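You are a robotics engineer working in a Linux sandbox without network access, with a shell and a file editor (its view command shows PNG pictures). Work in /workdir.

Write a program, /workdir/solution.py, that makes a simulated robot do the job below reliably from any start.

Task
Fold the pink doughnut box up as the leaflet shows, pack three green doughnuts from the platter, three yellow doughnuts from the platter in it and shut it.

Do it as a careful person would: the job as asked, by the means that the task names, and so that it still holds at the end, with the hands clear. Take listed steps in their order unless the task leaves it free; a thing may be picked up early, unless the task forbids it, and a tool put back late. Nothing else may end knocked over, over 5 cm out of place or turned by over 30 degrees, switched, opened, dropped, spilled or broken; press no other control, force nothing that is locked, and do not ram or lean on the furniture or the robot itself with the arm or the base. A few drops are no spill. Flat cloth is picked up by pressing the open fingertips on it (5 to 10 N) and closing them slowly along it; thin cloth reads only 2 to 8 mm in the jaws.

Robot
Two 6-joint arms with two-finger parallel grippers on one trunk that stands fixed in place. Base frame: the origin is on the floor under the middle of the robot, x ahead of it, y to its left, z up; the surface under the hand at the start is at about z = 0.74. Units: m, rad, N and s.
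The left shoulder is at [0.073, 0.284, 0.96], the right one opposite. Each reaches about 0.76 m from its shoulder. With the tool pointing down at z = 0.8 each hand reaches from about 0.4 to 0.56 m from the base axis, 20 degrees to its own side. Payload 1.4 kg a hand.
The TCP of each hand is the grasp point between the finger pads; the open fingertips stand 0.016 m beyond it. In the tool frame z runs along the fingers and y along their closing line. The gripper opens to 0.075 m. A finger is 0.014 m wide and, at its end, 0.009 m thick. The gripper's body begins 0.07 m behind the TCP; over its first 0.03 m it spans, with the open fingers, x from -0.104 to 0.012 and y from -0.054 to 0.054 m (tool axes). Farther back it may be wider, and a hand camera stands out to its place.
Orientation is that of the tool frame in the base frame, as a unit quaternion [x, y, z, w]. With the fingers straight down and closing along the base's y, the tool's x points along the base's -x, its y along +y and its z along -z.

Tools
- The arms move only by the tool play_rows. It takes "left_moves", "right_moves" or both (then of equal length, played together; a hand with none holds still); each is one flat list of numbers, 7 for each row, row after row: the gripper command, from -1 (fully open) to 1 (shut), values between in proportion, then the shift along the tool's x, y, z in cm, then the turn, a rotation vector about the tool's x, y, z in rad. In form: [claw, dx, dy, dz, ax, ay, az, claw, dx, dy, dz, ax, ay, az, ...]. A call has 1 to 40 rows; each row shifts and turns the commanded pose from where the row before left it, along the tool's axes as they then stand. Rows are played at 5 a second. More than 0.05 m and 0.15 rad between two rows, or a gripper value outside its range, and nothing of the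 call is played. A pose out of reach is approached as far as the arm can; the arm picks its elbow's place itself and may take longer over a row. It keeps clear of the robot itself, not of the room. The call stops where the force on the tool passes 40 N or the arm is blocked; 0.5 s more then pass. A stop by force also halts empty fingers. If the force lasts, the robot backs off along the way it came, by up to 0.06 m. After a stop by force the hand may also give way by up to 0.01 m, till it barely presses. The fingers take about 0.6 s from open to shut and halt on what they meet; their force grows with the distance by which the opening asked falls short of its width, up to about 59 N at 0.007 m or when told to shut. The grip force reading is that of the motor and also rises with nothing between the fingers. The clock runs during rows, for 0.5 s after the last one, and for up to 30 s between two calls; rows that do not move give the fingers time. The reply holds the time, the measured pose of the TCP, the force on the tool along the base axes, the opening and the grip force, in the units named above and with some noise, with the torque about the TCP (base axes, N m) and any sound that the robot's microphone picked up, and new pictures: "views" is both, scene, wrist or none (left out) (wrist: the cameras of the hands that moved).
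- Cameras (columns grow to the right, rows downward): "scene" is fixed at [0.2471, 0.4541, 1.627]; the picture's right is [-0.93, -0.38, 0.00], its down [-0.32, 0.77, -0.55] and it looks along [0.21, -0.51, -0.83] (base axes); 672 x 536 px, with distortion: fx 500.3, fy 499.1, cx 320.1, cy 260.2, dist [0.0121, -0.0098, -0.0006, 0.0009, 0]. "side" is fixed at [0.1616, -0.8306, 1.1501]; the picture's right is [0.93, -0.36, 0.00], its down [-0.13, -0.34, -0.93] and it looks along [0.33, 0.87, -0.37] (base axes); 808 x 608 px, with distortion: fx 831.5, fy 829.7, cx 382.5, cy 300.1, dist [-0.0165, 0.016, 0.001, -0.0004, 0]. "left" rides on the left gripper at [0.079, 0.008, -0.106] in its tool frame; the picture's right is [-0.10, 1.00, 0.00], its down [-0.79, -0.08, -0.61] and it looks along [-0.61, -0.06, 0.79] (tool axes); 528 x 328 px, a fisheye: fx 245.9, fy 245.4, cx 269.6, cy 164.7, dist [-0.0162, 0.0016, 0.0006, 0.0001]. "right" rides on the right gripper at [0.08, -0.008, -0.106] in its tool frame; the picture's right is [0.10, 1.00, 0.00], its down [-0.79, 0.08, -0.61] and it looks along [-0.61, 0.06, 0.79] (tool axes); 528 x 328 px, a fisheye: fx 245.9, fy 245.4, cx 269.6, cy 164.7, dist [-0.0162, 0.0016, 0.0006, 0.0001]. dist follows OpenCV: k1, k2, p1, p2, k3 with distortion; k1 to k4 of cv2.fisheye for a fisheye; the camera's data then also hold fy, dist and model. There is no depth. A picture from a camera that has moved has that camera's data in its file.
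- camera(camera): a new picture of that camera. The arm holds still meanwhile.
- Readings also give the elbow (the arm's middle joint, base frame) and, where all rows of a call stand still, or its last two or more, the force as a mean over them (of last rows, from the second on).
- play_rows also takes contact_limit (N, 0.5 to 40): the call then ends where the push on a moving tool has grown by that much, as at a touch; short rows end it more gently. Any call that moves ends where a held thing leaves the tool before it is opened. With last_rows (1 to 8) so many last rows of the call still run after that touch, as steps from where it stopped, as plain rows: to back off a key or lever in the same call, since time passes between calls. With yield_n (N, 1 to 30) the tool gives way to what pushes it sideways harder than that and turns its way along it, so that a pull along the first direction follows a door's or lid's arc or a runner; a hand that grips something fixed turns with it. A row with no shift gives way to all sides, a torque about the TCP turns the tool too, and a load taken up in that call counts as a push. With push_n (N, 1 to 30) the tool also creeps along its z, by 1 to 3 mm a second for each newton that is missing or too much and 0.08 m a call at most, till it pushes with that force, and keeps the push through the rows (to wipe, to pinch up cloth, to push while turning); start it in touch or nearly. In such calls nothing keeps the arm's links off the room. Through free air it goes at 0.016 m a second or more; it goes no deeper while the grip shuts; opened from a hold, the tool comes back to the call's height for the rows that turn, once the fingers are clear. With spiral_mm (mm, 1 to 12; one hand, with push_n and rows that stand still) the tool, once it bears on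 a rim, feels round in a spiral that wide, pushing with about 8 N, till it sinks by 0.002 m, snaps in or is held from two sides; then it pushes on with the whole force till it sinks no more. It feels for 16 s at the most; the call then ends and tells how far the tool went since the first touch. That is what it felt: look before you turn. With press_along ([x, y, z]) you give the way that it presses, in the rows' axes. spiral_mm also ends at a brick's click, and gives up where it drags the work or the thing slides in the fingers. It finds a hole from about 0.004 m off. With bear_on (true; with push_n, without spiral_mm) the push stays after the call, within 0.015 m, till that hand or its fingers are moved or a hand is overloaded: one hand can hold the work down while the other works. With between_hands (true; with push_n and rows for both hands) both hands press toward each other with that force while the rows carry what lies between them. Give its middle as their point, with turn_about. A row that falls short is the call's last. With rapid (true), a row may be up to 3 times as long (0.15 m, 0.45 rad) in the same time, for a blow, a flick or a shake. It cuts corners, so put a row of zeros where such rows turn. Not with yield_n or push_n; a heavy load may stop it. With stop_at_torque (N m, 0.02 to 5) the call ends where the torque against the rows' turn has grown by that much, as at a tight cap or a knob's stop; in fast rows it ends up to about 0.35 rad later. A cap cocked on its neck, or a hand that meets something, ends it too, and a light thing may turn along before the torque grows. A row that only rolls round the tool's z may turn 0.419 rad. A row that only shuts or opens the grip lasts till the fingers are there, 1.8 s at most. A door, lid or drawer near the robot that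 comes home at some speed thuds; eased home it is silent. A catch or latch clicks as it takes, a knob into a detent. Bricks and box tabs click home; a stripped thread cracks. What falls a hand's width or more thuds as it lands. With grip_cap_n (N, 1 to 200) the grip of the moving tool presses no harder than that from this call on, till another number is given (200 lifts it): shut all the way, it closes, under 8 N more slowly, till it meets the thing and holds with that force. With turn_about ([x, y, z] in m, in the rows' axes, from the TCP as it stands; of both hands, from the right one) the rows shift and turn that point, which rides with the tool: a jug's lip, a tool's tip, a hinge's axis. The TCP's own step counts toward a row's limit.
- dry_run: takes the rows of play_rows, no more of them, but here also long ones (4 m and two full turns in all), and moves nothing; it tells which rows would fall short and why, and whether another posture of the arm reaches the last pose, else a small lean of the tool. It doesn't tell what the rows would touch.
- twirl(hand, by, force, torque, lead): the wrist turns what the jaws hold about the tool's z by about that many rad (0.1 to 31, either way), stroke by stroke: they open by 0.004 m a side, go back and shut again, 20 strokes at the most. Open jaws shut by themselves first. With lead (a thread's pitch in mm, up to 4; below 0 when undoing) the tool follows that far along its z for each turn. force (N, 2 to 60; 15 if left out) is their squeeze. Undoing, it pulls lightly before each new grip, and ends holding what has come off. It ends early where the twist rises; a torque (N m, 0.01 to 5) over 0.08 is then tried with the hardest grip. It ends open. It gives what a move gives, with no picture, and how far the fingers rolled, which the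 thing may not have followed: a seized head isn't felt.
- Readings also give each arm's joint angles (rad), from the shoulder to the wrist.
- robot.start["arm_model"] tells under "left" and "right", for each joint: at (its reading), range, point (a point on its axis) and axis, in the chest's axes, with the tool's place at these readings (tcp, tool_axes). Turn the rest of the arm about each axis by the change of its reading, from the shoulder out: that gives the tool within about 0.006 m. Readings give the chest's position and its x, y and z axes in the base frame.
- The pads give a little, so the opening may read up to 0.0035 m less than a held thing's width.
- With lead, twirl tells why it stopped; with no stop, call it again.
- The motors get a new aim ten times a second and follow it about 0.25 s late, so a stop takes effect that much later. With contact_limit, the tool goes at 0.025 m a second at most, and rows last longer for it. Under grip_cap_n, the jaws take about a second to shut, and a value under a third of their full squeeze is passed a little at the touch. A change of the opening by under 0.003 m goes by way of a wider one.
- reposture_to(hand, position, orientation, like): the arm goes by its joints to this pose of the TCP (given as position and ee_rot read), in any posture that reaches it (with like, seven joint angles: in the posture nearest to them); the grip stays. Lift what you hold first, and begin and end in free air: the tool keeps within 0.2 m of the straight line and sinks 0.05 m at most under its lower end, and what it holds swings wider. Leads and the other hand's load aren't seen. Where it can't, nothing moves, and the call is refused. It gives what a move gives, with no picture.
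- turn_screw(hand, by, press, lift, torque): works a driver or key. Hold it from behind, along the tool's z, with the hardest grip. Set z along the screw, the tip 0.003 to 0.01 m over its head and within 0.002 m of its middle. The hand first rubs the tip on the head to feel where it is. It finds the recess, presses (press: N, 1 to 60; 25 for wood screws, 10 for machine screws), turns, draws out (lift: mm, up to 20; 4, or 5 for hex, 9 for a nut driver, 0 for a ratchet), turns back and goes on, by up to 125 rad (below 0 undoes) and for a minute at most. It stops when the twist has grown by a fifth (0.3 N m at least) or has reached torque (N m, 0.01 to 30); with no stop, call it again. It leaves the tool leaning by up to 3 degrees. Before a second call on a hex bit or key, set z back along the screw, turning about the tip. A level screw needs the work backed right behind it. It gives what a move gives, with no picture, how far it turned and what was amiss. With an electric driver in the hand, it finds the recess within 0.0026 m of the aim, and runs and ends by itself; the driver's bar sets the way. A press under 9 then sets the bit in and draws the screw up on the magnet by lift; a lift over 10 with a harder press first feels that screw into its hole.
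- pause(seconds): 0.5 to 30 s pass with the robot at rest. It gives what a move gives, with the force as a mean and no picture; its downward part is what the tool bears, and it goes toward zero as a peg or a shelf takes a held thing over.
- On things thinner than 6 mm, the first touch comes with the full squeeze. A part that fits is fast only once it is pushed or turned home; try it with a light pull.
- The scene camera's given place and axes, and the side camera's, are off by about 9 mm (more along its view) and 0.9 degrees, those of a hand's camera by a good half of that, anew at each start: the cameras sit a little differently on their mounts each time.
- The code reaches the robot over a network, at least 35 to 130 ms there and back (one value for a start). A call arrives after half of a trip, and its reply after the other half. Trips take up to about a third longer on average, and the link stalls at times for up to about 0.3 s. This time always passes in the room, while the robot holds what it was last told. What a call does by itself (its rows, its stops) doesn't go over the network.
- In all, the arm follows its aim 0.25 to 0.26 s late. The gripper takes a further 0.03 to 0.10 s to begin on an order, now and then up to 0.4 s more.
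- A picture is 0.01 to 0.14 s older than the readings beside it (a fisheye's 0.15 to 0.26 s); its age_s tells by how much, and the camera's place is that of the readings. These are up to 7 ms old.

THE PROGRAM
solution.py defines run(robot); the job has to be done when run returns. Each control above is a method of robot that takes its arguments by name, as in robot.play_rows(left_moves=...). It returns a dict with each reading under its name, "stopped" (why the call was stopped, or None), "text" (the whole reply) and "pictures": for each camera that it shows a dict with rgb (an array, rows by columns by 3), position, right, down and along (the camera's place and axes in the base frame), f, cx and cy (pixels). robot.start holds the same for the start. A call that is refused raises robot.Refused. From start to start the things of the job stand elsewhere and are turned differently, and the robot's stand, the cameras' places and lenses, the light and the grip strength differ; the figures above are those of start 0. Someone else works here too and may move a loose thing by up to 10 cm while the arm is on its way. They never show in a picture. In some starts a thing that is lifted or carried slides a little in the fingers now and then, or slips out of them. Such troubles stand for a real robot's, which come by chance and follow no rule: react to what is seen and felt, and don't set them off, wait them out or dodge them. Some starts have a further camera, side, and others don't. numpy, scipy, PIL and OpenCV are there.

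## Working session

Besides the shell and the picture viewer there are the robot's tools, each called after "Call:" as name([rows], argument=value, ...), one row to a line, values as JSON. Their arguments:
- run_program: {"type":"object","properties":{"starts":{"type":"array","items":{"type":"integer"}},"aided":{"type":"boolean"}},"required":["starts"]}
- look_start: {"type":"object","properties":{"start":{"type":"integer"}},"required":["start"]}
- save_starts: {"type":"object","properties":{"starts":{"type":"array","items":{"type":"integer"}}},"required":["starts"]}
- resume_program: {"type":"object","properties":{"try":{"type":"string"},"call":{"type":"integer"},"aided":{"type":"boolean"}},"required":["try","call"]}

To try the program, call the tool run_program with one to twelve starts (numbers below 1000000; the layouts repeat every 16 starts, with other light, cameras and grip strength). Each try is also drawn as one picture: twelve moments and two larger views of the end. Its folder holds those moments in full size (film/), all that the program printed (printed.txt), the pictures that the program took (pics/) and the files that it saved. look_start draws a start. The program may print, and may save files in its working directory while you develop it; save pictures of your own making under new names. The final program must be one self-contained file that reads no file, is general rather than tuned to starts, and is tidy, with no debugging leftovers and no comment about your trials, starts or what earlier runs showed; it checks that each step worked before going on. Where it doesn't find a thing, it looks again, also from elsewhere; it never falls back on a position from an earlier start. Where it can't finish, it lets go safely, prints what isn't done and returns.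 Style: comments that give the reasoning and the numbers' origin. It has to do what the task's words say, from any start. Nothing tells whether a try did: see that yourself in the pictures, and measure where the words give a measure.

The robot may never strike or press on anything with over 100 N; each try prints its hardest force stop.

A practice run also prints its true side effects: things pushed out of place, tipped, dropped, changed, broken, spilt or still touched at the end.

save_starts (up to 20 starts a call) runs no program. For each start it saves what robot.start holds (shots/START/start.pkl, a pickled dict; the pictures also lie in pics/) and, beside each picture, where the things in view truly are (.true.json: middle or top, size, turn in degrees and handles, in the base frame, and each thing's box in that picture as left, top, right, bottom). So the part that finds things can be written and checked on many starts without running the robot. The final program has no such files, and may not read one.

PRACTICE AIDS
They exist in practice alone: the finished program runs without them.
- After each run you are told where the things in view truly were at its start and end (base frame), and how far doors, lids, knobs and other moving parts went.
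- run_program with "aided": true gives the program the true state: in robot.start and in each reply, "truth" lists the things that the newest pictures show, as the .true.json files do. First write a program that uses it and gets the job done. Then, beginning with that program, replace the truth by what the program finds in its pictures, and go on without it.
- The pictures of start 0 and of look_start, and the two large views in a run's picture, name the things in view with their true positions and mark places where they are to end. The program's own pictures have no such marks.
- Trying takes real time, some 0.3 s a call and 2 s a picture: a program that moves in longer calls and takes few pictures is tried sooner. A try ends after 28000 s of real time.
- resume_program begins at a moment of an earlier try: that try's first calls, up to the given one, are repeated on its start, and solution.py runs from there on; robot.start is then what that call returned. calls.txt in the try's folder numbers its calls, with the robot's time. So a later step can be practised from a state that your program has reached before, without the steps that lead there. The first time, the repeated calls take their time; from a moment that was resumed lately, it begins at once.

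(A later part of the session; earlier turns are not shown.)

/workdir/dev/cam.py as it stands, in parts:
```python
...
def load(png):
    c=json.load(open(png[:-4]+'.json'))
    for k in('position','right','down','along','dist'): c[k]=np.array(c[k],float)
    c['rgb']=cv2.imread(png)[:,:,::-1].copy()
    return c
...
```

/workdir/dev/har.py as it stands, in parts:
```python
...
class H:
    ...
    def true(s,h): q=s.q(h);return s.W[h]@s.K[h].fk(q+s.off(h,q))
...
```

```bash
cd /workdir; cat src/c_view.py
```

```text
# ----------------------------------------------------------------------------- pictures

class View:
    """One picture with its lens and the camera's pose T (columns: right, down, along, place)."""

    def __init__(self, picture):
        self.rgb = np.asarray(picture["rgb"])
        self.T = pose(picture["position"], np.array([picture[k] for k in ("right", "down", "along")]).T)
        self.focal = np.array([picture["f"], picture.get("fy", picture["f"])])
        self.centre = np.array([picture["cx"], picture["cy"]])
        self.dist = np.array(picture.get("dist", [0] * 5), float)
        self.fisheye = picture.get("model") == "fisheye"
        smooth = cv2.GaussianBlur(self.rgb.astype(np.float32), (0, 0), 0.7)
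        self.light = smooth.mean(2)
        # Red against green tells the card from the grey table whatever the brightness.
        self.pink = (smooth[..., 0] - smooth[..., 1]) / (smooth[..., 0] + smooth[..., 1] + 30)
        self.smooth = smooth

    def project(self, P, T=None):
        T = self.T if T is None else T
        x, y, z = np.moveaxis((P - T[:3, 3]) @ T[:3, :3], -1, 0)
        k = self.dist
        if self.fisheye:
            r = np.hypot(x, y) + 1e-12
            t = np.arctan2(r, z)
            scale = t * np.polyval([*k[3::-1], 1], t * t) / r
            u, v = x * scale, y * scale
        else:
            a, b = x / np.maximum(z, 1e-3), y / np.maximum(z, 1e-3)
            r2 = np.minimum(a * a + b * b, 1.5)
            scale = 1 + r2 * (k[0] + r2 * (k[1] + r2 * k[4]))
            u = a * scale + 2 * k[2] * a * b + k[3] * (r2 + 2 * a * a)
            v = b * scale + k[2] * (r2 + 2 * b * b) + 2 * k[3] * a * b
        return np.stack([u, v], -1) * self.focal + self.centre

    def rays(self, uv, T=None):
        T = self.T if T is None else T
        p = (np.asarray(uv, float) - self.centre) / self.focal
        r = np.linalg.norm(p, axis=-1, keepdims=True) + 1e-12
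        if self.fisheye:
            t = r
            for _ in range(3):
                t = r / np.polyval([*self.dist[3::-1], 1], t * t)
            d = np.concatenate([p / r * np.sin(t), np.cos(t)], -1)
        else:
            d = np.concatenate([p / (1 + r * r * (self.dist[0] + r * r * self.dist[1])), np.ones_like(r)], -1)
        return unit(d) @ T[:3, :3].T

    @staticmethod
    def sample(image, uv, outside=0.0):
        return map_coordinates(image, [uv[..., 1], uv[..., 0]], order=1, cval=outside)

    def fingertips(self, expected):
        """Pixel of each dark finger's end near where it is expected, or NaN where the ground is too dark."""
        found = np.full((2, 2), np.nan)
        grey = self.rgb.astype(np.float32).mean(2)
        for i, (u, v) in enumerate(expected.astype(int) - 18):
            patch = cv2.resize(grey[v:v + 48, u:u + 36], None, fx=4, fy=4, interpolation=cv2.INTER_CUBIC)
            dark, bright = np.percentile(patch, [3, 60])
            if bright - dark < 35:
                continue
            _, labels, stats, _ = cv2.connectedComponentsWithStats((patch < (dark + bright) / 2).astype(np.uint8))
            rows, cols = np.nonzero(labels == 1 + stats[1:, cv2.CC_STAT_AREA].argmax())
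            if rows.min() > 2:
                found[i] = u + (cols[rows < rows.min() + 4].mean() + 0.5) / 4 - 0.5, v + rows.min() / 4 - 0.5
        return found


def card_mask(view):
    """+1 where the picture shows pink card, -1 where it shows something else, 0 where it is too dark to tell."""
    r, g, b = np.moveaxis(view.smooth, -1, 0)
    lit = view.light > 0.33 * np.percentile(view.light, 80)
    grey = np.median(view.pink[lit & (view.pink < np.percentile(view.pink[lit], 50))])
    # Icing and dough are reddish too, but lack blue.
    card = (view.pink > grey + 0.07) & (b > 0.72 * g)
    return np.where(lit, np.where(card, 1.0, -1.0), 0.0).astype(np.float32)


def find_blank(view, z=TABLE):
    """Place of the flat blank, by sliding its outline over the picture as seen from above, and the match (0..1)."""
    cell, half = 0.005, 72
    xs, ys = np.arange(-0.15, 1.0, cell), np.arange(-0.5, 0.95, cell)
    ground = np.stack([*np.meshgrid(xs, ys, indexing="ij"), np.full((len(xs), len(ys)), z)], -1)
    seen = view.sample(card_mask(view), view.project(ground)).astype(np.float32)
    best = (-1.0, None)
    for yaw in np.radians(np.arange(-180, 180, 4)):
        shape = np.zeros((2 * half + 1,) * 2, np.uint8)
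        for p in PANELS.values():
            cv2.fillPoly(shape, [np.round(apply(on_table(0, 0, yaw), p.outline)[:, 1::-1] / cell + half).astype(int)], 1)
        rim = cv2.dilate(shape, np.ones((9, 9), np.uint8)) - shape
        score = cv2.matchTemplate(seen, shape / np.float32(2 * shape.sum()) - rim / np.float32(2 * rim.sum()), cv2.TM_CCORR)
        i, j = np.unravel_index(score.argmax(), score.shape)
        if score[i, j] > best[0]:
            best = (float(score[i, j]), (xs[i + half], ys[j + half], yaw))
    return best[1], best[0]


class Outline:
    """The stretches of the box's edges that a camera should see against the background, and where it does."""

    def __init__(self, view, T, box, reach):
        frames, eye = box.frames(), T[:3, 3]
        names, local, world, outward = [], [], [], []
        for name, p in PANELS.items():
            # The colour ends at the rim of whichever face is turned to the camera.
            face = np.sign(apply(inv(frames[name]), eye)[2] - CARD / 2)
            points = p.points + UP * face * CARD / 3
            names += [name] * len(points)
            local.append(points)
            world.append(apply(frames[name], points))
            outward.append(p.point_normals @ frames[name][:3, :3].T)
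        local, world, outward = map(np.concatenate, (local, world, outward))
        along = np.concatenate([np.cross(frames[n][:3, 2], p.point_normals @ frames[n][:3, :3].T) for n, p in PANELS.items()])
        uv = view.project(world, T)
        tangent = unit(view.project(world + 0.001 * along, T) - uv)
        normal = np.c_[tangent[:, 1], -tangent[:, 0]]
        normal *= np.sign(((view.project(world + 0.001 * outward, T) - uv) * normal).sum(1))[:, None]
        free = [np.isinf(first_hit(frames, eye, view.rays(uv + k * normal, T))[0]) for k in (-4, 4)]
        size = np.array(view.rgb.shape[1::-1])
        keep = ~free[0] & free[1] & (uv > 4).all(1) & (uv < size - 5).all(1)
        uv, normal = uv[keep], normal[keep]

        steps = np.arange(-reach - 3, reach + 3.01, 0.5)
        line = uv[:, None] + normal[:, None] * steps[None, :, None]
        pink, light = view.sample(view.pink, line, np.nan), view.sample(view.light, line)
        drop = np.nan_to_num(pink[:, :-6] - pink[:, 6:])
        dark = 0.33 * np.percentile(view.light, 80)  # fingers and arms
        drop[np.minimum(light[:, :-6], light[:, 6:]) < dark] = 0
        k, i = np.clip(drop.argmax(1), 1, drop.shape[1] - 2), np.arange(len(uv))
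        a, b, c = drop[i, k - 1], drop[i, k], drop[i, k + 1]
        offset = steps[k + 3] + 0.5 * np.clip(0.5 * (a - c) / np.minimum(a - 2 * b + c, -1e-6), -1, 1)
        found = (b > 0.04) & (light[i, np.minimum(k + 9, len(steps) - 1)] > dark)
        self.expected = int((light[:, len(steps) // 2 - 6:len(steps) // 2 + 7].min(1) > dark).sum())
        self.view, self.normal = view, normal[found]
        self.uv = (uv + normal * offset[:, None])[found]
        self.local, self.names = local[keep][found], np.array(names)[keep][found]
        self.groups = {name: self.names == name for name in set(self.names)}

    def misfit(self, T, frames):
        """Pixels by which each stretch of the model lies off the edge found."""
        world = np.empty_like(self.local)
        for name, members in self.groups.items():
            world[members] = apply(frames[name], self.local[members])
        return ((self.view.project(world, T) - self.uv) * self.normal).sum(1)


def locate_camera(view, box, reaches):
    """Camera pose that lays the box's outline on the picture, its covariance, and the share of the outline met."""
    T, frames = view.T, box.frames()
    for reach in reaches:
        outline = Outline(view, T, box, reach)
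        if len(outline.uv) < 25:
            return T, None, 0.0
        for _ in range(3):
            r, J = jacobian(lambda x: outline.misfit(T @ nudge(x), frames), np.zeros(6))
            w = 1 / (1 + (r / (0.15 * reach)) ** 2)
            normal = J.T @ (J * w[:, None])
            T = T @ nudge(-np.linalg.solve(normal + np.diag([1e4] * 3 + [1e3] * 3) * reach / 3, J.T @ (w * r)))
    # Neighbouring edge points err together, hence a whole pixel of doubt for each.
    return T, np.linalg.inv(normal + 1e-3 * np.eye(6)), (np.abs(r) < 1).sum() / max(outline.expected, 1)


def track(views, box, free, reaches=(14, 8, 5, 3)):
    """Fit the box's place and the creases in `free` (name: doubt in degrees) to the views.
    Returns the new box, the share of its outline that was met, and the doubt left in each free angle."""
    names, count = list(free), len(views)
    # A calibrated hand camera is good to about a millimetre and 0.2 degrees.
    spread = np.r_[0.02, 0.02, 0.1, [free[n] for n in names], ([0.001] * 3 + [0.003] * 3) * count]
    x = np.zeros(len(spread))

    def state(x):
        change, trial = x * spread, box.copy()
        trial.place = box.place + change[:3]
        for name, d in zip(names, change[3:]):
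            trial.angle[name] += d
        return trial, [v.T @ nudge(d) for v, d in zip(views, change[3 + len(names):].reshape(-1, 6))]

    def misfit(x):
        trial, cameras = state(x)
        frames = trial.frames()
        return np.concatenate([o.misfit(T, frames) for o, T in zip(outlines, cameras)])

    for reach in reaches:
        trial, cameras = state(x)
        outlines = [Outline(v, T, trial, reach) for v, T in zip(views, cameras)]
        if sum(len(o.uv) for o in outlines) < 20:
            return box, 0.0, dict(free)
        for _ in range(2):
            r, J = jacobian(misfit, x, 1e-3)
            w = 1 / (1 + (r / (0.2 * reach)) ** 2) / (0.4 * reach) ** 2
            normal = J.T @ (J * w[:, None]) + np.eye(len(x))
            x = x - np.linalg.solve(normal, J.T @ (w * r) + x)
    doubt = np.sqrt(np.diag(np.linalg.inv(normal))) * spread
    share = (np.abs(misfit(x)) < 1.2).sum() / max(sum(o.expected for o in outlines), 1)
    return state(x)[0], share, dict(zip(names, doubt[3:]))
```

```bash
cd /workdir; cat src/d_arm.py src/e_rig.py src/f_fold.py
```

```text
# ----------------------------------------------------------------------------- the arms

JOINTS = [0, 1, 3, 4, 5, 6]  # the third reading is a dummy
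# N m per rad of lag, and the lag (rad) that dry friction leaves, both measured by pressing on the table.
STIFFNESS = np.array([80.0, 80, 80, 10, 10, 10])
FRICTION = np.array([0.004, 0.013, 0.011, 0.008, 0.007, 0.006])
OPEN = 0.075
# What calibration may find, as typical value and spread: 6 zero offsets of the joints (rad),
# their give under load (rad per N m), and shift and turn of the camera on its mount.
TYPICAL = np.r_[np.zeros(6), 0, 0.0015, 0.0005, 0.005, 0.005, 0, np.zeros(6)]
SPREAD = np.r_[[0.04] * 6, 1e-5, 0.0006, 0.0006, 0.003, 0.003, 1e-5, [0.004] * 3, [0.006] * 3]


class Step:
    """A pose for the tool, with the opening to ask for and a force (N) to exert at a point, in the world's axes."""

    def __init__(self, T, width=None, force=(0, 0, 0), point=None):
        self.T, self.width = T, width
        force = np.asarray(force, float)
        lever = np.zeros(3) if point is None else point - T[:3, 3]
        self.wrench = np.r_[force, np.cross(lever, force)]


class Arm:
    def __init__(self, hand, start):
        self.hand = hand
        model, chest = start["arm_model"][hand], np.array(start["chest position"])
        self.zero, self.range = np.array(model["at"])[JOINTS], np.array(model["range"])[JOINTS]
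        self.points, self.axes = np.array(model["point"])[JOINTS] + chest, unit(np.array(model["axis"])[JOINTS])
        U, _, V = np.linalg.svd(np.array(model["tool_axes"]).T)
        self.home = pose(np.array(model["tcp"]) + chest, U @ V)
        self.mount = inv(self.home) @ View(start["pictures"][hand]).T
        self.fitted = TYPICAL.copy()
        self.asked = OPEN
        self.read(start)
        self.restart()

    def read(self, reply):
        self.q = np.array(reply[self.hand + "_joint angles"])[JOINTS]
        self.width, self.squeeze = reply[self.hand + "_grip_width"], reply[self.hand + "_grasp_force"]

    def restart(self):
        """After a stop the robot commands the pose that the arm has."""
        self.aim, self.command = self.q.copy(), self.q.copy()
        self.lead, self.wrench = np.zeros(6), np.zeros(6)

    def chain(self, q):
        """Tool pose, and a point and the axis of each joint, as the motors reckon them."""
        T, points, axes = np.eye(4), np.empty((6, 3)), np.empty((6, 3))
        for i in range(6):
            points[i], axes[i] = T[:3, :3] @ self.points[i] + T[:3, 3], T[:3, :3] @ self.axes[i]
            T = T @ turn_about(self.points[i], self.axes[i], q[i] - self.zero[i])
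        return T @ self.home, points, axes

    def torques(self, q, wrench):
        T, points, axes = self.chain(q)
        return np.cross(axes, T[:3, 3] - points) @ wrench[:3] + axes @ wrench[3:]

    def weight(self, q):
        """Gravity's torque on the joints, from rough masses of the links (kg)."""
        T, P, A = self.chain(q)
        centres = np.array([(P[1] + P[2]) / 2, (P[2] + P[3]) / 2, (P[3] + P[4]) / 2, P[5], P[5] + 0.05 * T[:3, 2]])
        masses = np.triu(np.ones((6, 5)), -1) * [1.2, 1.0, 0.45, 0.4, 0.7]
        moments = masses @ centres - masses.sum(1)[:, None] * P
        return -9.81 * (moments[:, 1] * A[:, 0] - moments[:, 0] * A[:, 1])

    def error(self, q, wrench=np.zeros(6), fitted=None):
        """What the joints' true angles differ by from their readings."""
        fitted = self.fitted if fitted is None else fitted
        return fitted[:6] + fitted[6:12] * (self.weight(q) - self.torques(q, wrench))

    def pose(self, q=None):
        """Where the tool truly is now, or would be at the readings q."""
        q = self.q if q is None else q
        return self.chain(q + self.error(q, self.wrench))[0]

    def camera(self, q):
        return self.pose(q) @ self.mount @ nudge(self.fitted[12:])

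    def solve(self, T, q=None, wrench=np.zeros(6)):
        """Readings at which the tool truly has the pose T, and the miss (m) left by the joints' limits."""
        q = self.guess(T) if q is None else q
        low, high = self.range[:, 0] + 0.02, self.range[:, 1] - 0.02
        for i in range(25):
            if i < 3 or i % 4 == 0:
                error = self.error(q, wrench)
            now, points, axes = self.chain(q + error)
            miss = np.r_[T[:3, 3] - now[:3, 3], 0.2 * rotvec(T[:3, :3] @ now[:3, :3].T)]
            if np.linalg.norm(miss) < 5e-5:
                break
            J = np.r_[np.cross(axes, now[:3, 3] - points).T, 0.2 * axes.T]
            change = np.linalg.solve(J.T @ J + 1e-4 * np.eye(6), J.T @ miss)
            J[:, ((q <= low) & (change < 0)) | ((q >= high) & (change > 0))] = 0
            change = np.linalg.solve(J.T @ J + 1e-4 * np.eye(6), J.T @ miss)
            q = np.clip(q + change * min(1, 0.4 / (np.abs(change).max() + 1e-9)), low, high)
        return q, np.linalg.norm(miss)

    def guess(self, T):
        """An elbow-up posture that faces the pose, to start the solver from."""
        heading = np.arctan2(*(T[:3, 3] - 0.15 * T[:3, 2] - self.points[0])[1::-1])
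        q = np.array([-heading, 0.7, 1.2, 1.1, np.pi / 2, 0.0])
        level = self.chain(q)[0]
        q[5] = np.clip(np.arctan2(level[:3, 1] @ T[:3, 0], level[:3, 0] @ T[:3, 0]) * (self.axes[5] @ self.home[:3, 2]),
                       *self.range[5])
        return q

    def row(self, q, wrench):
        """The row that leads the joints to q. They are springs with friction, so the command runs ahead."""
        self.lead = np.clip(self.lead + 3 * (q - self.aim), -FRICTION, FRICTION)
        command = q + self.lead + self.torques(q, wrench) / STIFFNESS
        command = np.clip(command, self.range[:, 0] + 0.004, self.range[:, 1] - 0.004)
        rows, before = [], self.chain(self.command)[0]
        after = self.chain(command)[0]
        change = inv(before) @ after
        count = int(max(np.linalg.norm(change[:3, 3]) / 0.049, np.linalg.norm(rotvec(change[:3, :3])) / 0.148)) + 1
        for k in range(count):
            change = inv(blend(before, after, k / count)) @ blend(before, after, (k + 1) / count)
            rows.append([1 - 2 * self.asked / OPEN, *(100 * change[:3, 3]), *rotvec(change[:3, :3])])
        self.aim, self.command, self.wrench = q, command, wrench
        return rows

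    def rows_to(self, q):
        """Rows for a move through free air, straight in the joints, so that none meets its limit."""
        begin, A, B = self.aim, self.chain(self.aim)[0], self.chain(q)[0]
        count = int(max(np.linalg.norm(A[:3, 3] - B[:3, 3]) / 0.035, np.linalg.norm(rotvec(A[:3, :3].T @ B[:3, :3])) / 0.12,
                        np.abs(q - begin).max() / 0.14)) + 1
        return [r for k in range(count) for r in self.row(begin + (q - begin) * (k + 1) / count, np.zeros(6))]

    def rows_along(self, steps, pace):
        """Rows through the steps in straight lines, `pace` metres a row."""
        rows, A = [], self.pose(self.aim)
        for step in steps:
            before = self.wrench
            count = int(max(np.linalg.norm(step.T[:3, 3] - A[:3, 3]) / pace, np.linalg.norm(step.wrench - before) / 5,
                            np.linalg.norm(rotvec(A[:3, :3].T @ step.T[:3, :3])) / 0.12)) + 1
            # The opening changes in one go, since a change under 3 mm would loosen the jaws on the way.
            if step.width is not None:
                self.asked = float(np.clip(step.width, 0, OPEN))
            for k in range(1, count + 1):
                wrench = before + (step.wrench - before) * k / count
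                rows += self.row(self.solve(blend(A, step.T, k / count), self.aim, wrench)[0], wrench)
            A = step.T
        return rows

    def force(self):
        """Force on the fingertips, reckoned from how far the joints lag behind their command."""
        T, points, axes = self.chain(self.q)
        doubt = np.array([0.5, 1.2, 1.2, 0.08, 0.08, 0.07])  # N m of friction
        J = np.cross(axes, apply(T, (0, 0, 0.015)) - points)
        return np.linalg.lstsq(J / doubt[:, None], (self.q - self.command) * STIFFNESS / doubt, rcond=None)[0]


# ----------------------------------------------------------------------------- the robot as a whole

class Rig:
    """Both arms with their cameras, and what is known of the box."""

    def __init__(self, robot):
        self.robot, self.reply = robot, robot.start
        self.left, self.right = Arm("left", robot.start), Arm("right", robot.start)
        self.box = None

    def send(self, rows, rest=1, picture=False, **options):
        """Play rows (per arm), then stand still for `rest` rows. True if all of them were played."""
        count = max(len(r) for r in rows.values()) + rest
        for arm, own in rows.items():
            own += [[1 - 2 * arm.asked / OPEN] + [0] * 6] * (count - len(own))
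        for first in range(0, count, 40):
            moves = {arm.hand + "_moves": [float(x) for row in own[first:first + 40] for x in row] for arm, own in rows.items()}
            self.reply = self.robot.play_rows(**moves, views="wrist" if picture and first + 40 >= count else "none", **options)
            self.left.read(self.reply)
            self.right.read(self.reply)
            if self.reply["stopped"] or "as far as the arm can" in self.reply["text"]:
                for arm in rows:
                    arm.restart()
                return False
        return True

    def move(self, arm, steps, pace=0.02, **options):
        return self.send({arm: arm.rows_along(steps, pace)}, **options)

    def swing(self, arm, *postures, **options):
        return self.send({arm: [row for q in postures for row in arm.rows_to(q)]}, **options)

    def view(self, arm):
        """A hand camera's picture, with the camera where calibration puts it."""
        pictures = self.reply.get("pictures") or {}
        if arm.hand not in pictures:
            pictures = self.robot.camera(camera=arm.hand)["pictures"]
        view = View(pictures[arm.hand])
        view.T, view.arm, view.q, view.width = arm.camera(arm.q), arm, arm.q.copy(), arm.width
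        return view

    # ---- calibration

    def calibrate(self):
        """Find the blank and use it as a target: its outline tells where a hand camera truly is."""
        left, right = self.left, self.right
        self.park = {left: left.solve(placed((0.27, 0.30, 0.94), hand_down(0)))[0],
                     right: right.solve(placed((0.27, -0.32, 0.94), hand_down(0)))[0]}
        self.send({arm: arm.rows_to(q) for arm, q in self.park.items()})
        self.sightings = []
        for y in (0.2, 0.35, 0.05):
            self.swing(left, left.solve(placed((0.27, y, 0.95), hand_down(0)))[0], rest=2, picture=True)
            view = self.view(left)
            place, match = find_blank(view)
            if match > 0.4:
                self.box = Box(place)
                if self.sight(view, (30, 20, 12, 8, 5, 3, 3)):
                    break
        else:
            raise Failed("the flat box was not found")
        # Heading of the camera, distance and height of the fingertips from the spot looked at, lean and its heading.
        for arm, plan in ((left, ((60, 0.10, 0.15, 20, 120), (100, 0.12, 0.10, 0, 0), (10, 0.05, 0.08, 30, 0),
                                  (-50, 0.10, 0.14, 25, -120), (-85, 0.14, 0.10, 0, 0), (-20, -0.03, 0.12, 10, 30))),
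                          (right, ((70, 0.27, 0.17, 5, 40), (110, 0.20, 0.10, 30, 130), (50, 0.20, 0.12, 30, 10),
                                   (90, 0.16, 0.08, 10, 50)))):
            for heading, distance, height, lean, towards in plan:
                spot = apply(self.box.T, (0, 0.06 if arm is left else 0, height))
                p = spot - distance * np.array([np.cos(np.radians(heading)), np.sin(np.radians(heading)), 0])
                offset = p[:2] - arm.points[0, :2]
                p[:2] = arm.points[0, :2] + unit(offset) * np.clip(np.linalg.norm(offset), 0.24, 0.46)
                p[0] = np.clip(p[0], 0.27, self.box.place[0] + 0.06)
                self.swing(arm, arm.solve(placed(p, hand_down(heading, lean, towards)))[0], rest=2, picture=True)
                self.sight(self.view(arm), (30, 20, 12, 8, 5, 3, 3))
            self.swing(arm, self.park[arm])

    def sight(self, view, reaches):
        """Add a picture of the flat blank to the calibration and fit that anew."""
        T, doubt, share = locate_camera(view, self.box, reaches)
        if share < 0.6:
            place, match = find_blank(view, self.box.z)
            trial = Box(place, self.box.z)
            T, doubt, share = locate_camera(view, trial, reaches)
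            T = self.box.T @ inv(trial.T) @ T
        if share < 0.6:
            return False
        arm = view.arm
        tips = np.array([(0.0059, side * (view.width / 2 + 0.0016), 0.0149) for side in (-1, 1)])  # their visible ends
        seen = view.fingertips(view.project(tips, arm.mount))
        # The arm model itself is good to about a millimetre and 0.2 degrees.
        weight = np.linalg.cholesky(np.linalg.inv(doubt + np.diag([0.0007] * 3 + [0.003] * 3) ** 2)).T
        self.sightings.append((view, inv(self.box.T) @ T, weight, arm.weight(view.q), tips, seen))
        arms = (self.left, self.right)

        def misfit(x):
            fitted = {a: TYPICAL + SPREAD * x[4 + 18 * k:22 + 18 * k] for k, a in enumerate(arms)}
            blank, out = on_table(*x[:3], TABLE + 0.003 * x[3]), [x[3:]]
            for v, measured, w, load, ends, pixels in self.sightings:
                f = fitted[v.arm]
                mount = v.arm.mount @ nudge(f[12:])
                off = inv(blank @ measured) @ v.arm.chain(v.q + f[:6] + f[6:12] * load)[0] @ mount
                out += [w @ np.r_[off[:3, 3], rotvec(off[:3, :3])], np.nan_to_num(v.project(ends, mount) - pixels).ravel() / 0.7]
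            return np.concatenate(out)

        x = np.r_[self.box.place, (self.box.z - TABLE) / 0.003, np.concatenate([(a.fitted - TYPICAL) / SPREAD for a in arms])]
        for softness in (100, 10, 3, 2):
            r, J = jacobian(misfit, x)
            w = 1 / (1 + (r / softness) ** 2)
            x = x - np.linalg.solve(J.T @ (J * w[:, None]), J.T @ (w * r))
        self.box.place, self.box.z = x[:3], TABLE + 0.003 * x[3]
        for k, a in enumerate(arms):
            a.fitted = TYPICAL + SPREAD * x[4 + 18 * k:22 + 18 * k]
        self.residual = misfit(x)[37:].reshape(-1, 10)
        return True


# ----------------------------------------------------------------------------- folding a flap that lies on the table

class Crease:
    """A hinge as seen along its axis, at one spot: `out` points along the unfolded panel, `up` to where it folds."""

    def __init__(self, box, name, along=0.0, side=1):
        panel = PANELS[name]
        frame = box.frames()[panel.parent]
        self.name, self.length, self.side = name, panel.length, side
        self.origin = apply(frame, panel.hinge + along * panel.axis)
        self.out, self.up, self.axis = (frame[:3, :3] @ v for v in (panel.out, UP, panel.axis))

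    def point(self, out, up):
        return self.origin + out * self.out + up * self.up

    def turned(self, angle, along, off=0.0):
        """The point of the panel, folded by `angle`, that lies `along` from the hinge and `off` over its middle."""
        c, s = np.cos(np.radians(angle)), np.sin(np.radians(angle))
        return self.point(along * c - off * s, along * s + off * c)

    def hand(self, roll):
        """Jaws across the hinge; a positive roll raises the outer finger. `side` tells which finger that is."""
        y = self.side * self.out
        return rot(np.radians(roll) * self.axis) @ np.array([np.cross(y, -self.up), y, -self.up]).T

    def by_inner(self, p, roll, width):
        return placed(p, self.hand(roll), (0, -self.side * width / 2, 0.015))

    def by_outer(self, p, roll, width, depth=0.0):
        return placed(p, self.hand(roll), (0, self.side * width / 2, 0.015 - depth))
```

```bash
cd /workdir; cat dev/dbg.py exp/common.py exp/e1.py build.sh; cat dev/mock2.py dev/z.py
```

```text
import pickle,os,time
np.set_printoptions(precision=3,suppress=True,linewidth=170)
NAMES={'left side':'near side','right side':'far side','left front ear':'near front ear','right front ear':'far front ear','left back ear':'near back ear','right back ear':'far back ear','left lid wing':'near wing','right lid wing':'far wing'}
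def ini(n): return ''.join(w[0] for w in n.split()) if n!='lid' else 'lid'
def truth(g,reply=None):
    out={}
    for t in (reply or g.reply).get('truth',[]):
        n=t['name'].replace('pink doughnut box ','');n=NAMES.get(n,n)
        if 'now' in t: out[n]=t['now']
        if n=='pink doughnut box': out['box']=(t['centre'],t['yaw'],t['tilt'])
    return out
def mm(v): return str((np.array(v)*1e3).round().astype(int).tolist()).replace(' ','')
def log(g,tag,*arms):
    o=f'{g.robot.n} {tag}';B=inv(g.box.T)
    for a in arms:
        T=B@a.pose();D=B@a.pose(a.aim);tip=apply(T,(0,0,0.015))
        o+=f" {a.hand[0]}{mm(tip)} e{mm(tip-apply(D,(0,0,0.015)))} r{mm(np.degrees(rotvec(T[:3,:3]@D[:3,:3].T))/1e3)} F{mm(B[:3,:3]@a.force()/1e3)} R{np.linalg.norm(g.reply.get(a.hand+'_contact_force',0)):.0f} w{a.width*1e3:.1f} g{a.squeeze:.0f}"
    t=truth(g)
    if 'box' in t: o+=f" box{mm(apply(B,t['box'][0]))}y{t['box'][1]-np.degrees(g.box.place[2]):.0f}t{t['box'][2]}"
    o+=''.join(f' {ini(k)}={v:.0f}' for k,v in t.items() if k!='box' and abs(v)>1)
    print(o)
class Spy:
    def __init__(s,robot,n=0): s.r=robot;s.n=n;s.start=robot.start;s.Refused=robot.Refused;s.g=None
    def __getattr__(s,k):
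        f=getattr(s.r,k)
        def call(**kw):
            r=f(**kw);s.n+=1
            for l in r['text'].split('\n'):
                if l and not l.startswith(('stops so','clock','left_','right_','chest','head','left joints allow','right joints allow','camera','picture')): print('  TXT',s.n,l[:170])
            return r
        return call
def save(g,name=None):
    r=g.robot;g.robot=None;s=g.__dict__.pop('sightings',None);rep=g.reply;g.reply=None
    def plain(o): return {k:v for k,v in o.__dict__.items()}
    pickle.dump(dict(n=r.n,left=plain(g.left),right=plain(g.right),box=plain(g.box),park=(g.park[g.left],g.park[g.right]),rest={k:v for k,v in g.__dict__.items() if k not in('left','right','box','park','robot','reply') and isinstance(v,(int,float,str,np.ndarray,list,tuple,dict,type(None)))}),open(f'state{r.n}.pkl','wb'))
    g.robot=r;g.reply=rep
    if s is not None: g.sightings=s
    print('saved',r.n,name or '')
def restore(cls,robot,run,n):
    d=pickle.load(open(f'/workdir/runs/{run}/state{n}.pkl','rb'));g=cls.__new__(cls);g.__dict__.update(d['rest'])
    g.robot=Spy(robot,n);g.reply=robot.start
    for h in('left','right'):
        a=Arm.__new__(Arm);a.__dict__.update(d[h]);setattr(g,h,a)
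        if robot.start.get(h+'_joint angles'): a.read(robot.start)
    g.box=Box.__new__(Box);g.box.__dict__.update(d['box']);g.park={g.left:d['park'][0],g.right:d['park'][1]}
    return g
def look(g,arm,free={},tag=''):
    v=g.view(arm);b,sh,d=track([v],g.box,free);t=truth(g)
    print('  look',tag,f'{sh:.2f}',mm(apply(inv(g.box.T),b.T[:3,3])[:2]),f'{np.degrees(b.place[2]-g.box.place[2]):.1f}',' '.join(f'{ini(n)}={b.angle[n]:.1f}+-{d[n]:.1f}({t.get(n)})' for n in free))
    if sh>0.5: g.box=b
    for n in free:
        if n in t: g.box.angle[n]=t[n]
def best(arm,options,make):
    out=[]
    for o in options:
        q=None;m=0;marg=9
        for st in make(*o):
            q,e=arm.solve(st.T,q,st.wrench);m=max(m,e);c=q+arm.torques(q,st.wrench)/STIFFNESS;marg=min(marg,(c-arm.range[:,0]).min(),(arm.range[:,1]-c).min())
        out.append((m*100-min(marg,0.25),o,m,marg))
    out.sort(key=lambda x:x[0]);return out[0]
def goto(g,arm,T,width=None,**k):
    if width is not None: arm.asked=width
    A=arm.pose(arm.aim);top=g.box.z+0.11;qs=[]
    far=np.linalg.norm(A[:2,3]-T[:2,3])>0.06 or np.linalg.norm(rotvec(A[:3,:3].T@T[:3,:3]))>0.6
    if far and A[2,3]<top-0.01: B=A.copy();B[2,3]=top;qs.append(arm.solve(B,arm.aim)[0])
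    q=arm.solve(T)[0]
    if far and T[2,3]<top-0.01: B=T.copy();B[2,3]=top;qs.append(arm.solve(B,q)[0])
    return g.swing(arm,*qs,q,**k)
def pinch_steps(c,N,push,ths,d0=0.021,L=None,M=0.35,th0=0,share=0.2):
    L=L or c.length;hc=L*np.sin(np.radians(th0));Lc=L*np.cos(np.radians(th0));d0=min(d0,0.070-Lc);Z=CARD/2
    def S(d,a,w,F,ask,at,push=0,z=0):
        p=c.point(-d,Z+z+max(0,0.007*np.sin(np.radians(a))))
        return Step(c.by_inner(p,a,w),ask,-F*c.up-push*c.out,p+at*c.out)
    w0=min(OPEN,d0+Lc+0.008)
    pre=[S(d0,-2.5,w0,0,w0,0,z=0.04),S(d0,-2.5,w0,0,w0,0,z=0.008),S(d0,-2.5,w0,3,w0,w0/2),S(d0,-2.5,w0,8,w0,w0/2)]
    w=d0+Lc-0.002
    grab=[S(d0,-2.5,w0,N,w0,w0/2),S(w-Lc,-2.5,w,N,w-0.001,0.4*w),S(w-Lc-0.0031,-2.5,w-0.0031,N,w-0.0056,share*w,push)];w-=0.0031
    roll=[]
    for t in ths:
        th=np.radians(t);w-=0.0031;ez=L*np.sin(th)-CARD;D=np.hypot(w,hc)
        d=np.sqrt(D*D-ez*ez)-L*np.cos(th);a=np.degrees(np.arcsin(ez/D)-np.arctan2(hc,w))
        roll.append(S(d,a,w,N,w-0.0025,-0.004-min(1,(t-th0)/20)*M/N,push*np.cos(np.radians(a))**4))
    wo=min(OPEN,w+0.02)
    off=[S(d,a,wo,4,wo,0),S(d,a*0.7,wo,0,wo,0,z=0.02),S(d+0.04,0,wo,0,wo,0,z=0.07)]
    return pre,grab,roll,off
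def pinch(g,arm,name,N=15,push=3,ths=(8,14,18,22,26,30,34),alongs=(0,),peek=False,d0=0.021,**k):
    k['th0']=th0=max(0,g.box.angle[name]);ths=[t+th0 for t in ths]
    sc,o,m,marg=best(arm,[(al,sd) for al in alongs for sd in(1,-1)],lambda al,sd:(lambda P:[P[0][-1],P[2][-1]])(pinch_steps(Crease(g.box,name,al,sd),N,push,ths,d0,**k)))
    print('PINCH',name,o,f'miss {m:.3f} marg {marg:.2f} N{N} push{push}')
    if m>0.02: return
    goto(g,arm,pinch_steps(Crease(g.box,name,*o),N,push,ths,d0,**k)[0][0].T,OPEN,rest=2,picture=True);look(g,arm)
    c=Crease(g.box,name,*o);pre,grab,roll,off=pinch_steps(c,N,push,ths,d0,**k)
    ok=g.move(arm,pre[:2],rest=0) and g.move(arm,pre[2:],pace=0.005,rest=0)
    e=apply(arm.pose(),(0,0,0.015))-apply(pre[-1].T,(0,0,0.015));c.origin+=e-(e@c.out)*c.out
    d0=min(d0,0.070-c.length*np.cos(np.radians(th0)))-e@c.out
    pre,grab,roll,off=pinch_steps(c,N,push,ths,d0,**k)
    ok=ok and g.move(arm,grab,rest=0);log(g,'grab'+mm(e),arm)
    if ok: g.move(arm,roll,rest=1,picture=peek);log(g,'roll',arm)
    g.move(arm,off,rest=2,picture=True);look(g,arm,{name:10})
def wof(th,a,so): x=np.radians(th-a);return (CARD+so*np.cos(x))/np.sin(x)
def thof(w,a,so): return a+np.degrees(np.arctan2(so,w)+np.arcsin(min(1,CARD/np.hypot(w,so))))
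def close_steps(c,th0,top,F=6,M=0.45,so=None,L=None):
    L=L or c.length;a=-3 if th0<30 else 0
    if so is None: so=min(0.024,L*np.sin(np.radians(th0))-(0 if th0<20 else 0.005))
    def S(th,a,w,F,ask,up=0,out=0,M=M):
        return Step(c.by_outer(c.turned(th,L,-CARD/2)+up*c.up+out*c.out,a,w,so),ask,-F*c.up,c.point(-M/max(F,1),0))
    w=min(0.062,wof(th0,a,so));wo=min(OPEN,w+0.016)
    pre=[S(th0,a,wo,0,wo,0.04,0.008),S(th0,a,wo,0,wo,0.004,0.008),S(th0,a,wo,F if th0<20 else 0,wo,0,0.008,M=0)]
    w1=wof(min(top,89.9+a),a,so);n=max(1,int((w-w1)/0.0033));go=[]
    for x in np.linspace(w,w1,n+1):
        th=thof(x,a,so);go.append(S(th,a,x,F,max(0,x-min(0.007,0.55/np.hypot(x,so)/8400))))
    if top>89+a: go[-1].width=0;th=top;a=top-90;go+=[S(t,t-90,CARD,F,0) for t in np.linspace(90,top,2+int((top-90)/7))[1:]]
    t1=0.6*(th-14.5);a1=min(a,t1-60) if a>0 else a
    off=[S((th+t1)/2+5,(a+a1)/2,0.02,0,0.02,0,0.003),S(t1,a1,0.05,0,0.05,0.003,0.01),S(t1,0,0.06,0,0.06,0.07,-0.02)]
    return pre,go,off
def close(g,arm,name,top,alongs=(0,),wait=0,**k):
    th0=g.box.angle[name]
    sc,o,m,marg=best(arm,[(al,sd) for al in alongs for sd in(1,-1)],lambda al,sd:(lambda P:[P[0][-1],P[1][-1]])(close_steps(Crease(g.box,name,al,sd),th0,top,**k)))
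    print('CLOSE',name,o,f'miss {m:.3f} marg {marg:.2f} from {th0:.0f} to {top}')
    if m>0.02: return
    pre,go,off=close_steps(Crease(g.box,name,*o),th0,top,**k)
    goto(g,arm,pre[0].T,pre[0].width,rest=1)
    ok=g.move(arm,pre[1:],pace=0.01,rest=0) and g.move(arm,go,rest=2,picture=True);log(g,'top',arm)
    if wait: g.move(arm,go[-1:],rest=wait*5,picture=True);log(g,'wait',arm)
    g.move(arm,off,rest=2,picture=True);t=truth(g)
    if name in t: g.box.angle[name]=t[name]
    look(g,arm,{name:10})
def run(robot):
    g=restore(Rig,robot,'032_start9',14);L=g.left
    for name in('near side','far side'):
      for k in range(3):
        pinch(g,L,name,N=18,alongs=(0,),peek=True,ths=(8,16,23,29,35))
        if g.box.angle[name]>8: break
    for top in(60,90,120,150):
        if g.box.angle['far side']<6: break
        close(g,L,'far side',top,alongs=(0,),wait=6*(top==90))
    save(g)
#!/bin/bash
# build.sh exp.py -> solution.py with debug helpers ; build.sh -> final
cd /workdir
if [ -n "$1" ]; then cat src/[a-y]_*.py dev/dbg.py exp/common.py $1 > solution.py; else cat src/[a-z]_*.py > solution.py; fi
python3 -m py_compile solution.py
"""offline run against a stand-in robot: catches python errors and prints plans"""
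import sys,os,runpy,pickle,numpy as np
S=runpy.run_path('/workdir/solution.py');G=S['run'].__globals__
st=pickle.load(open(f'/workdir/shots/{sys.argv[1]}/start.pkl','rb'))
class Mock:
    class Refused(Exception): pass
    def __init__(s): s.start={k:v for k,v in st.items() if 'joint' not in k};s.r=dict(st,text='')
    def play_rows(s,**k):
        for h in('left','right'):
            for r in np.reshape(k.get(h+'_moves',[]),(-1,7)):
                if np.linalg.norm(r[1:4])>5 or np.linalg.norm(r[4:])>0.15 or abs(r[0])>1: print('MOCK bad row',r)
        return dict(s.r)
    def camera(s,**k): return dict(st,text='')
def read(self,reply): self.q=self.aim.copy();self.width=max(self.asked,0.003);self.squeeze=0
G['Arm'].read=read
def look(g,arm,free={},tag='',**k): pass
G['look']=look;G['log']=lambda *a:None
os.makedirs('/tmp/mock',exist_ok=True);os.chdir('/tmp/mock')
S['run'](Mock())
import sys,glob,cv2,numpy as np
from mont import mont
# z.py run cam cols scale [x0 y0 x1 y1] [first:last:step]
run,cam,cols,sc=sys.argv[1],sys.argv[2],int(sys.argv[3]),float(sys.argv[4])
a=sys.argv[5:];sl=slice(None)
if a and ':' in a[-1]: sl=slice(*[int(x) if x else None for x in a.pop().split(':')])
fs=[f for f in sorted(glob.glob(f'/workdir/runs/{run}/pics/*_{cam}.png')) if '/000_' not in f][sl]
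ims=[cv2.imread(f) for f in fs]
if a: x0,y0,x1,y1=map(int,a);ims=[i[y0:y1,x0:x1] for i in ims]
mont(ims,'/workdir/view/a.png',cols,sc,[f.split('/')[-1][:3] for f in fs])
```

View /workdir/start0/pics/000_scene.png

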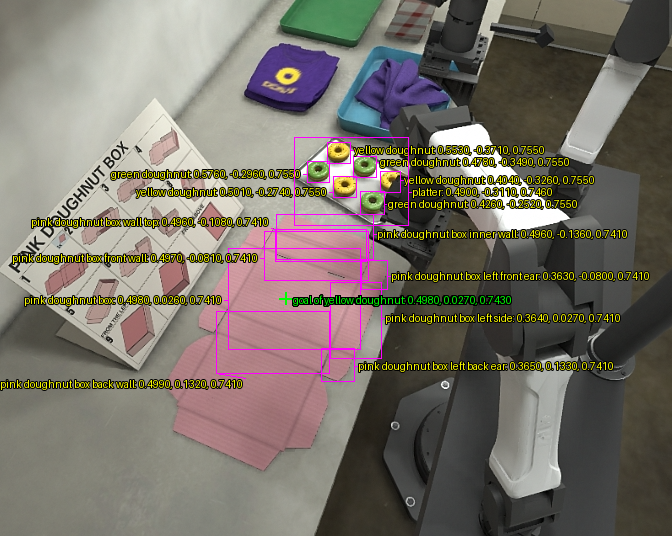

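View /workdir/start0/pics/000_side.png

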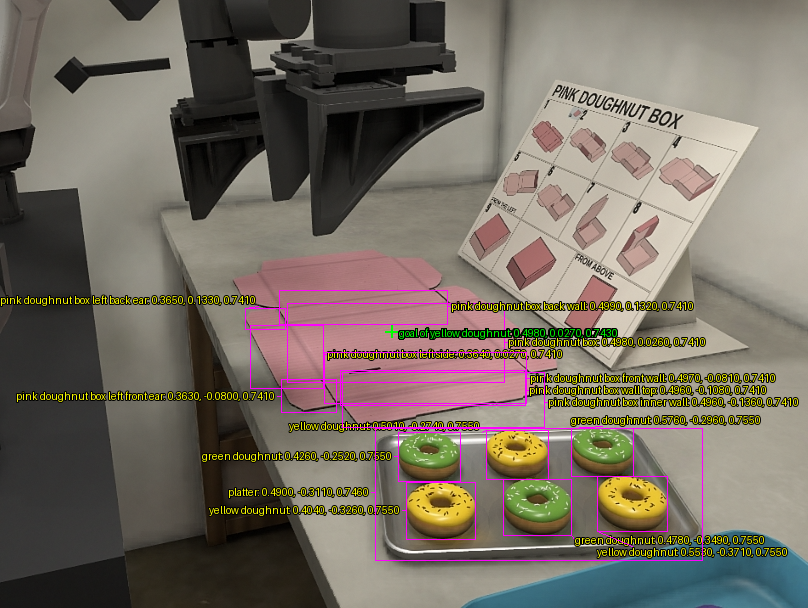

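```bash
cd /workdir; ls view runs | head -150; cat start0/pics/000_scene.true.json 2>/dev/null | head -c 3000; ls shots/0 shots/0/pics
```

```text
runs:
002_start0
003_start0
004_start0
004_start3
004_start4
005_start0
005_start3
006_start3
007_start3
008_start3
009_start3
010_start3
011_start0
012_start0
013_start0
013_start3
014_start3
015_start0
016_start3
017_start0
018_start0
019_start0
020_start0
021_start0
022_start0
023_start0
024_start0
025_start0
026_start0
027_start0
028_start0
029_start3
030_start3
031_start3
032_start11
032_start8
032_start9
033_start9
034_start9
035_start9
036_start9
037_start9

view:
a.png
b.png
c.png
shots/0:
pics
start.pkl

shots/0/pics:
000_left.json
000_left.png
000_left.true.json
000_right.json
000_right.png
000_right.true.json
000_scene.json
000_scene.png
000_scene.true.json
000_side.json
000_side.png
000_side.true.json
```

```bash
cd /workdir; python3 -c "
import json
d=json.load(open('shots/0/pics/000_scene.true.json'))
d=d if isinstance(d,list) else d.get('things',d)
for t in d: print(json.dumps(t)[:330])
"; tail -c 3000 runs/037_start9/printed.txt; ls runs/037_start9
```

```text
{"name": "pink doughnut box", "centre": [0.498, 0.026, 0.741], "size": [0.218, 0.163, 0.003], "yaw": -1.0, "tilt": 0, "foot_top_z": [0.74, 0.743], "box": [228, 248, 360, 349]}
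{"name": "green doughnut", "centre": [0.426, -0.252, 0.755], "size": [0.056, 0.056, 0.023], "yaw": 73.0, "tilt": 0, "foot_top_z": [0.744, 0.767], "box": [360, 191, 384, 214]}
{"name": "pink doughnut box inside", "top": [0.498, 0.027, 0.743], "size": [0.191, 0.126], "yaw": -1.0}
{"name": "green doughnut", "centre": [0.478, -0.349, 0.755], "size": [0.056, 0.056, 0.023], "yaw": -74.0, "tilt": 0, "foot_top_z": [0.744, 0.767], "box": [353, 156, 376, 177]}
{"name": "green doughnut", "centre": [0.576, -0.296, 0.755], "size": [0.056, 0.056, 0.023], "yaw": -3.0, "tilt": 0, "foot_top_z": [0.744, 0.767], "box": [307, 161, 329, 182]}
{"name": "yellow doughnut", "centre": [0.553, -0.371, 0.755], "size": [0.056, 0.056, 0.023], "yaw": 68.0, "tilt": 0, "foot_top_z": [0.744, 0.767], "box": [327, 142, 350, 163]}
{"name": "yellow doughnut", "centre": [0.501, -0.274, 0.755], "size": [0.056, 0.056, 0.023], "yaw": -145.0, "tilt": 0, "foot_top_z": [0.744, 0.767], "box": [333, 176, 356, 197]}
{"name": "yellow doughnut", "centre": [0.404, -0.326, 0.755], "size": [0.056, 0.056, 0.023], "yaw": 144.0, "tilt": 0, "foot_top_z": [0.744, 0.767], "box": [380, 171, 400, 192]}
{"name": "pink doughnut box left front ear", "centre": [0.363, -0.08, 0.741], "handles": [[0.373, -0.103, 0.741]], "moves": "turns", "axis": [-1.0, 0.01, 0.0], "pivot": [0.363, -0.051, 0.741], "now": -0.0, "shut_open": [90.0, 0.0], "box": [361, 260, 387, 289]}
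{"name": "pink doughnut box left side", "centre": [0.364, 0.027, 0.741], "moves": "turns", "axis": [0.01, 1.0, 0.0], "pivot": [0.389, 0.027, 0.741], "now": 0.0, "shut_open": [90.0, 0.0], "box": [330, 282, 381, 358]}
{"name": "pink doughnut box left back ear", "centre": [0.365, 0.133, 0.741], "handles": [[0.376, 0.154, 0.741]], "moves": "turns", "axis": [1.0, -0.01, 0.0], "pivot": [0.364, 0.105, 0.741], "now": 0.0, "shut_open": [90.0, 0.0], "box": [321, 348, 354, 381]}
{"name": "pink doughnut box front wall", "centre": [0.497, -0.081, 0.741], "moves": "turns", "axis": [-1.0, 0.01, 0.0], "pivot": [0.497, -0.056, 0.741], "now": -0.0, "shut_open": [90.0, 0.0], "box": [264, 231, 368, 280]}
{"name": "pink doughnut box wall top", "centre": [0.496, -0.108, 0.741], "moves": "turns", "axis": [-1.0, 0.01, 0.0], "pivot": [0.496, -0.105, 0.741], "now": -0.0, "shut_open": [90.0, 0.0], "box": [275, 229, 366, 261]}
{"name": "pink doughnut box inner wall", "centre": [0.496, -0.136, 0.741], "handles": [[0.496, -0.152, 0.741]], "moves": "turns", "axis": [-1.0, 0.01, 0.0], "pivot": [0.496, -0.112, 0.741], "now": -0.0, "shut_open": [90.0, 0.0], "box": [276, 214, 373, 259]}
{"name": "platter", "centre": [0.49, -0.311, 0.746], "size": [0.17, 0.25, 0.012], "yaw": -107.0, "tilt": 0, "foot_top_z": [0.74, 0.752], "box": [294, 137, 408, 225]}
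{"name": "pink doughnut box back wall", "centre": [0.499, 0.132, 0.741], "moves": "turns", "axis": [1.0, -0.01, 0.0], "pivot": [0.499, 0.107, 0.741], "now": -0.0, "shut_open": [90.0, 0.0], "box": [216, 311, 329, 373]}
PINCH near side (0, -1) miss 0.000 marg 0.65 N18 push3
  look  0.97 [-1,0] -0.2 
18 grab[-3,1,2] l[-129,2,4] e[-3,0,0] r[0,1,0] F[-2,1,17] R16 w61.0 g11 box[8,0,0]y-0t0
19 roll l[-125,0,20] e[4,-2,-1] r[-1,0,0] F[2,0,18] R18 w42.8 g0 box[14,0,0]y1t0 ns=4
  look  0.79 [2,0] 0.5 ns=4.6+-2.6(4.4)
PINCH near side (0, -1) miss 0.000 marg 0.65 N18 push3
  look  0.92 [-1,0] -0.1 
24 grab[-5,1,2] l[-129,1,4] e[-2,0,0] r[0,1,0] F[-2,1,16] R16 w58.7 g8 box[9,0,0]y0t0 ns=4
25 roll l[-127,0,21] e[3,-2,0] r[0,0,0] F[2,0,18] R18 w42.6 g8 box[12,0,0]y0t0 ns=42
  look  0.93 [1,-1] 0.3 ns=14.0+-2.8(16.6)
PINCH far side (0, 1) miss 0.000 marg 0.53 N18 push3
  look  0.97 [2,1] 0.2 
30 grab[-2,-1,-1] l[127,-4,2] e[2,-3,2] r[0,0,0] F[2,0,19] R19 w63.4 g9 box[8,0,0]y-0t0
31 roll l[119,-2,17] e[-9,-1,-1] r[0,1,0] F[-2,-1,16] R19 w46.1 g0 box[5,0,0]y-0t0 fs=1
  look  0.95 [-4,0] -0.3 fs=-1.2+-2.3(1.1)
PINCH far side (0, 1) miss 0.000 marg 0.54 N18 push3
  look  1.02 [1,0] 0.2 
36 grab[-2,-1,-1] l[126,-4,2] e[1,-3,1] r[0,0,0] F[2,0,19] R18 w63.8 g6 box[10,-1,0]y-0t0 fs=2
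37 roll l[120,-3,17] e[-7,-2,-1] r[0,1,0] F[-1,-1,15] R18 w46.7 g0 box[3,0,0]y-1t0 fs=4
  look  0.99 [-8,0] -0.9 fs=2.1+-2.4(3.5)
PINCH far side (0, 1) miss 0.000 marg 0.57 N18 push3
  look  0.94 [0,1] 0.1 
42 grab[-2,-1,-1] l[126,-4,1] e[1,-3,0] r[0,0,0] F[2,0,19] R20 w62.4 g2 box[8,-1,0]y-0t0 fs=4
43 roll l[122,-4,18] e[-6,-3,-1] r[0,1,0] F[-2,-1,16] R18 w47.2 g0 box[4,-1,0]y-0t0 fs=38
  look  1.01 [-6,-1] -0.6 fs=11.1+-2.6(13.7)
CLOSE far side (0, 1) miss 0.000 marg 0.54 from 14 to 60
47 top l[135,-4,28] e[6,-4,-4] r[-1,-1,0] F[-1,0,3] R6 w11.1 g20 box[13,-1,0]y-1t0 fs=54
  look  0.98 [-11,-2] -1.4 fs=22.5+-2.3(24.6)
CLOSE far side (0, 1) miss 0.000 marg 0.55 from 25 to 90
51 top l[122,-4,35] e[13,-4,0] r[-1,-3,0] F[-1,0,3] R5 w1.7 g34 box[25,0,0]y-0t0 fs=93
52 wait l[121,-4,34] e[12,-4,-1] r[0,-3,0] F[-1,0,3] R5 w1.7 g34 box[25,0,0]y-0t0 fs=93
  look  0.97 [-12,3] -1.7 fs=52.6+-1.4(53.0)
CLOSE far side (0, 1) miss 0.000 marg 0.69 from 53 to 120
56 top l[94,2,19] e[-3,2,-4] r[0,1,0] F[2,1,-1] R2 w2.0 g22 box[5,3,0]y-1t0 fs=119
  look  0.20 [10,-2] -0.7 fs=59.3+-3.8(60.9)
CLOSE far side (0, 1) miss 0.000 marg 0.39 from 61 to 150
60 top l[93,1,25] e[5,1,11] r[0,-2,1] F[1,1,6] R9 w4.2 g54 box[22,-2,0]y0t0 fs=143 fbe=-10 ffe=-10 ns=16
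  look  0.89 [2,-2] 0.3 fs=73.6+-1.2(73.8)
saved 61 
calls.txt
film
film.png
pics
printed.txt
solution.py
state61.pkl
```

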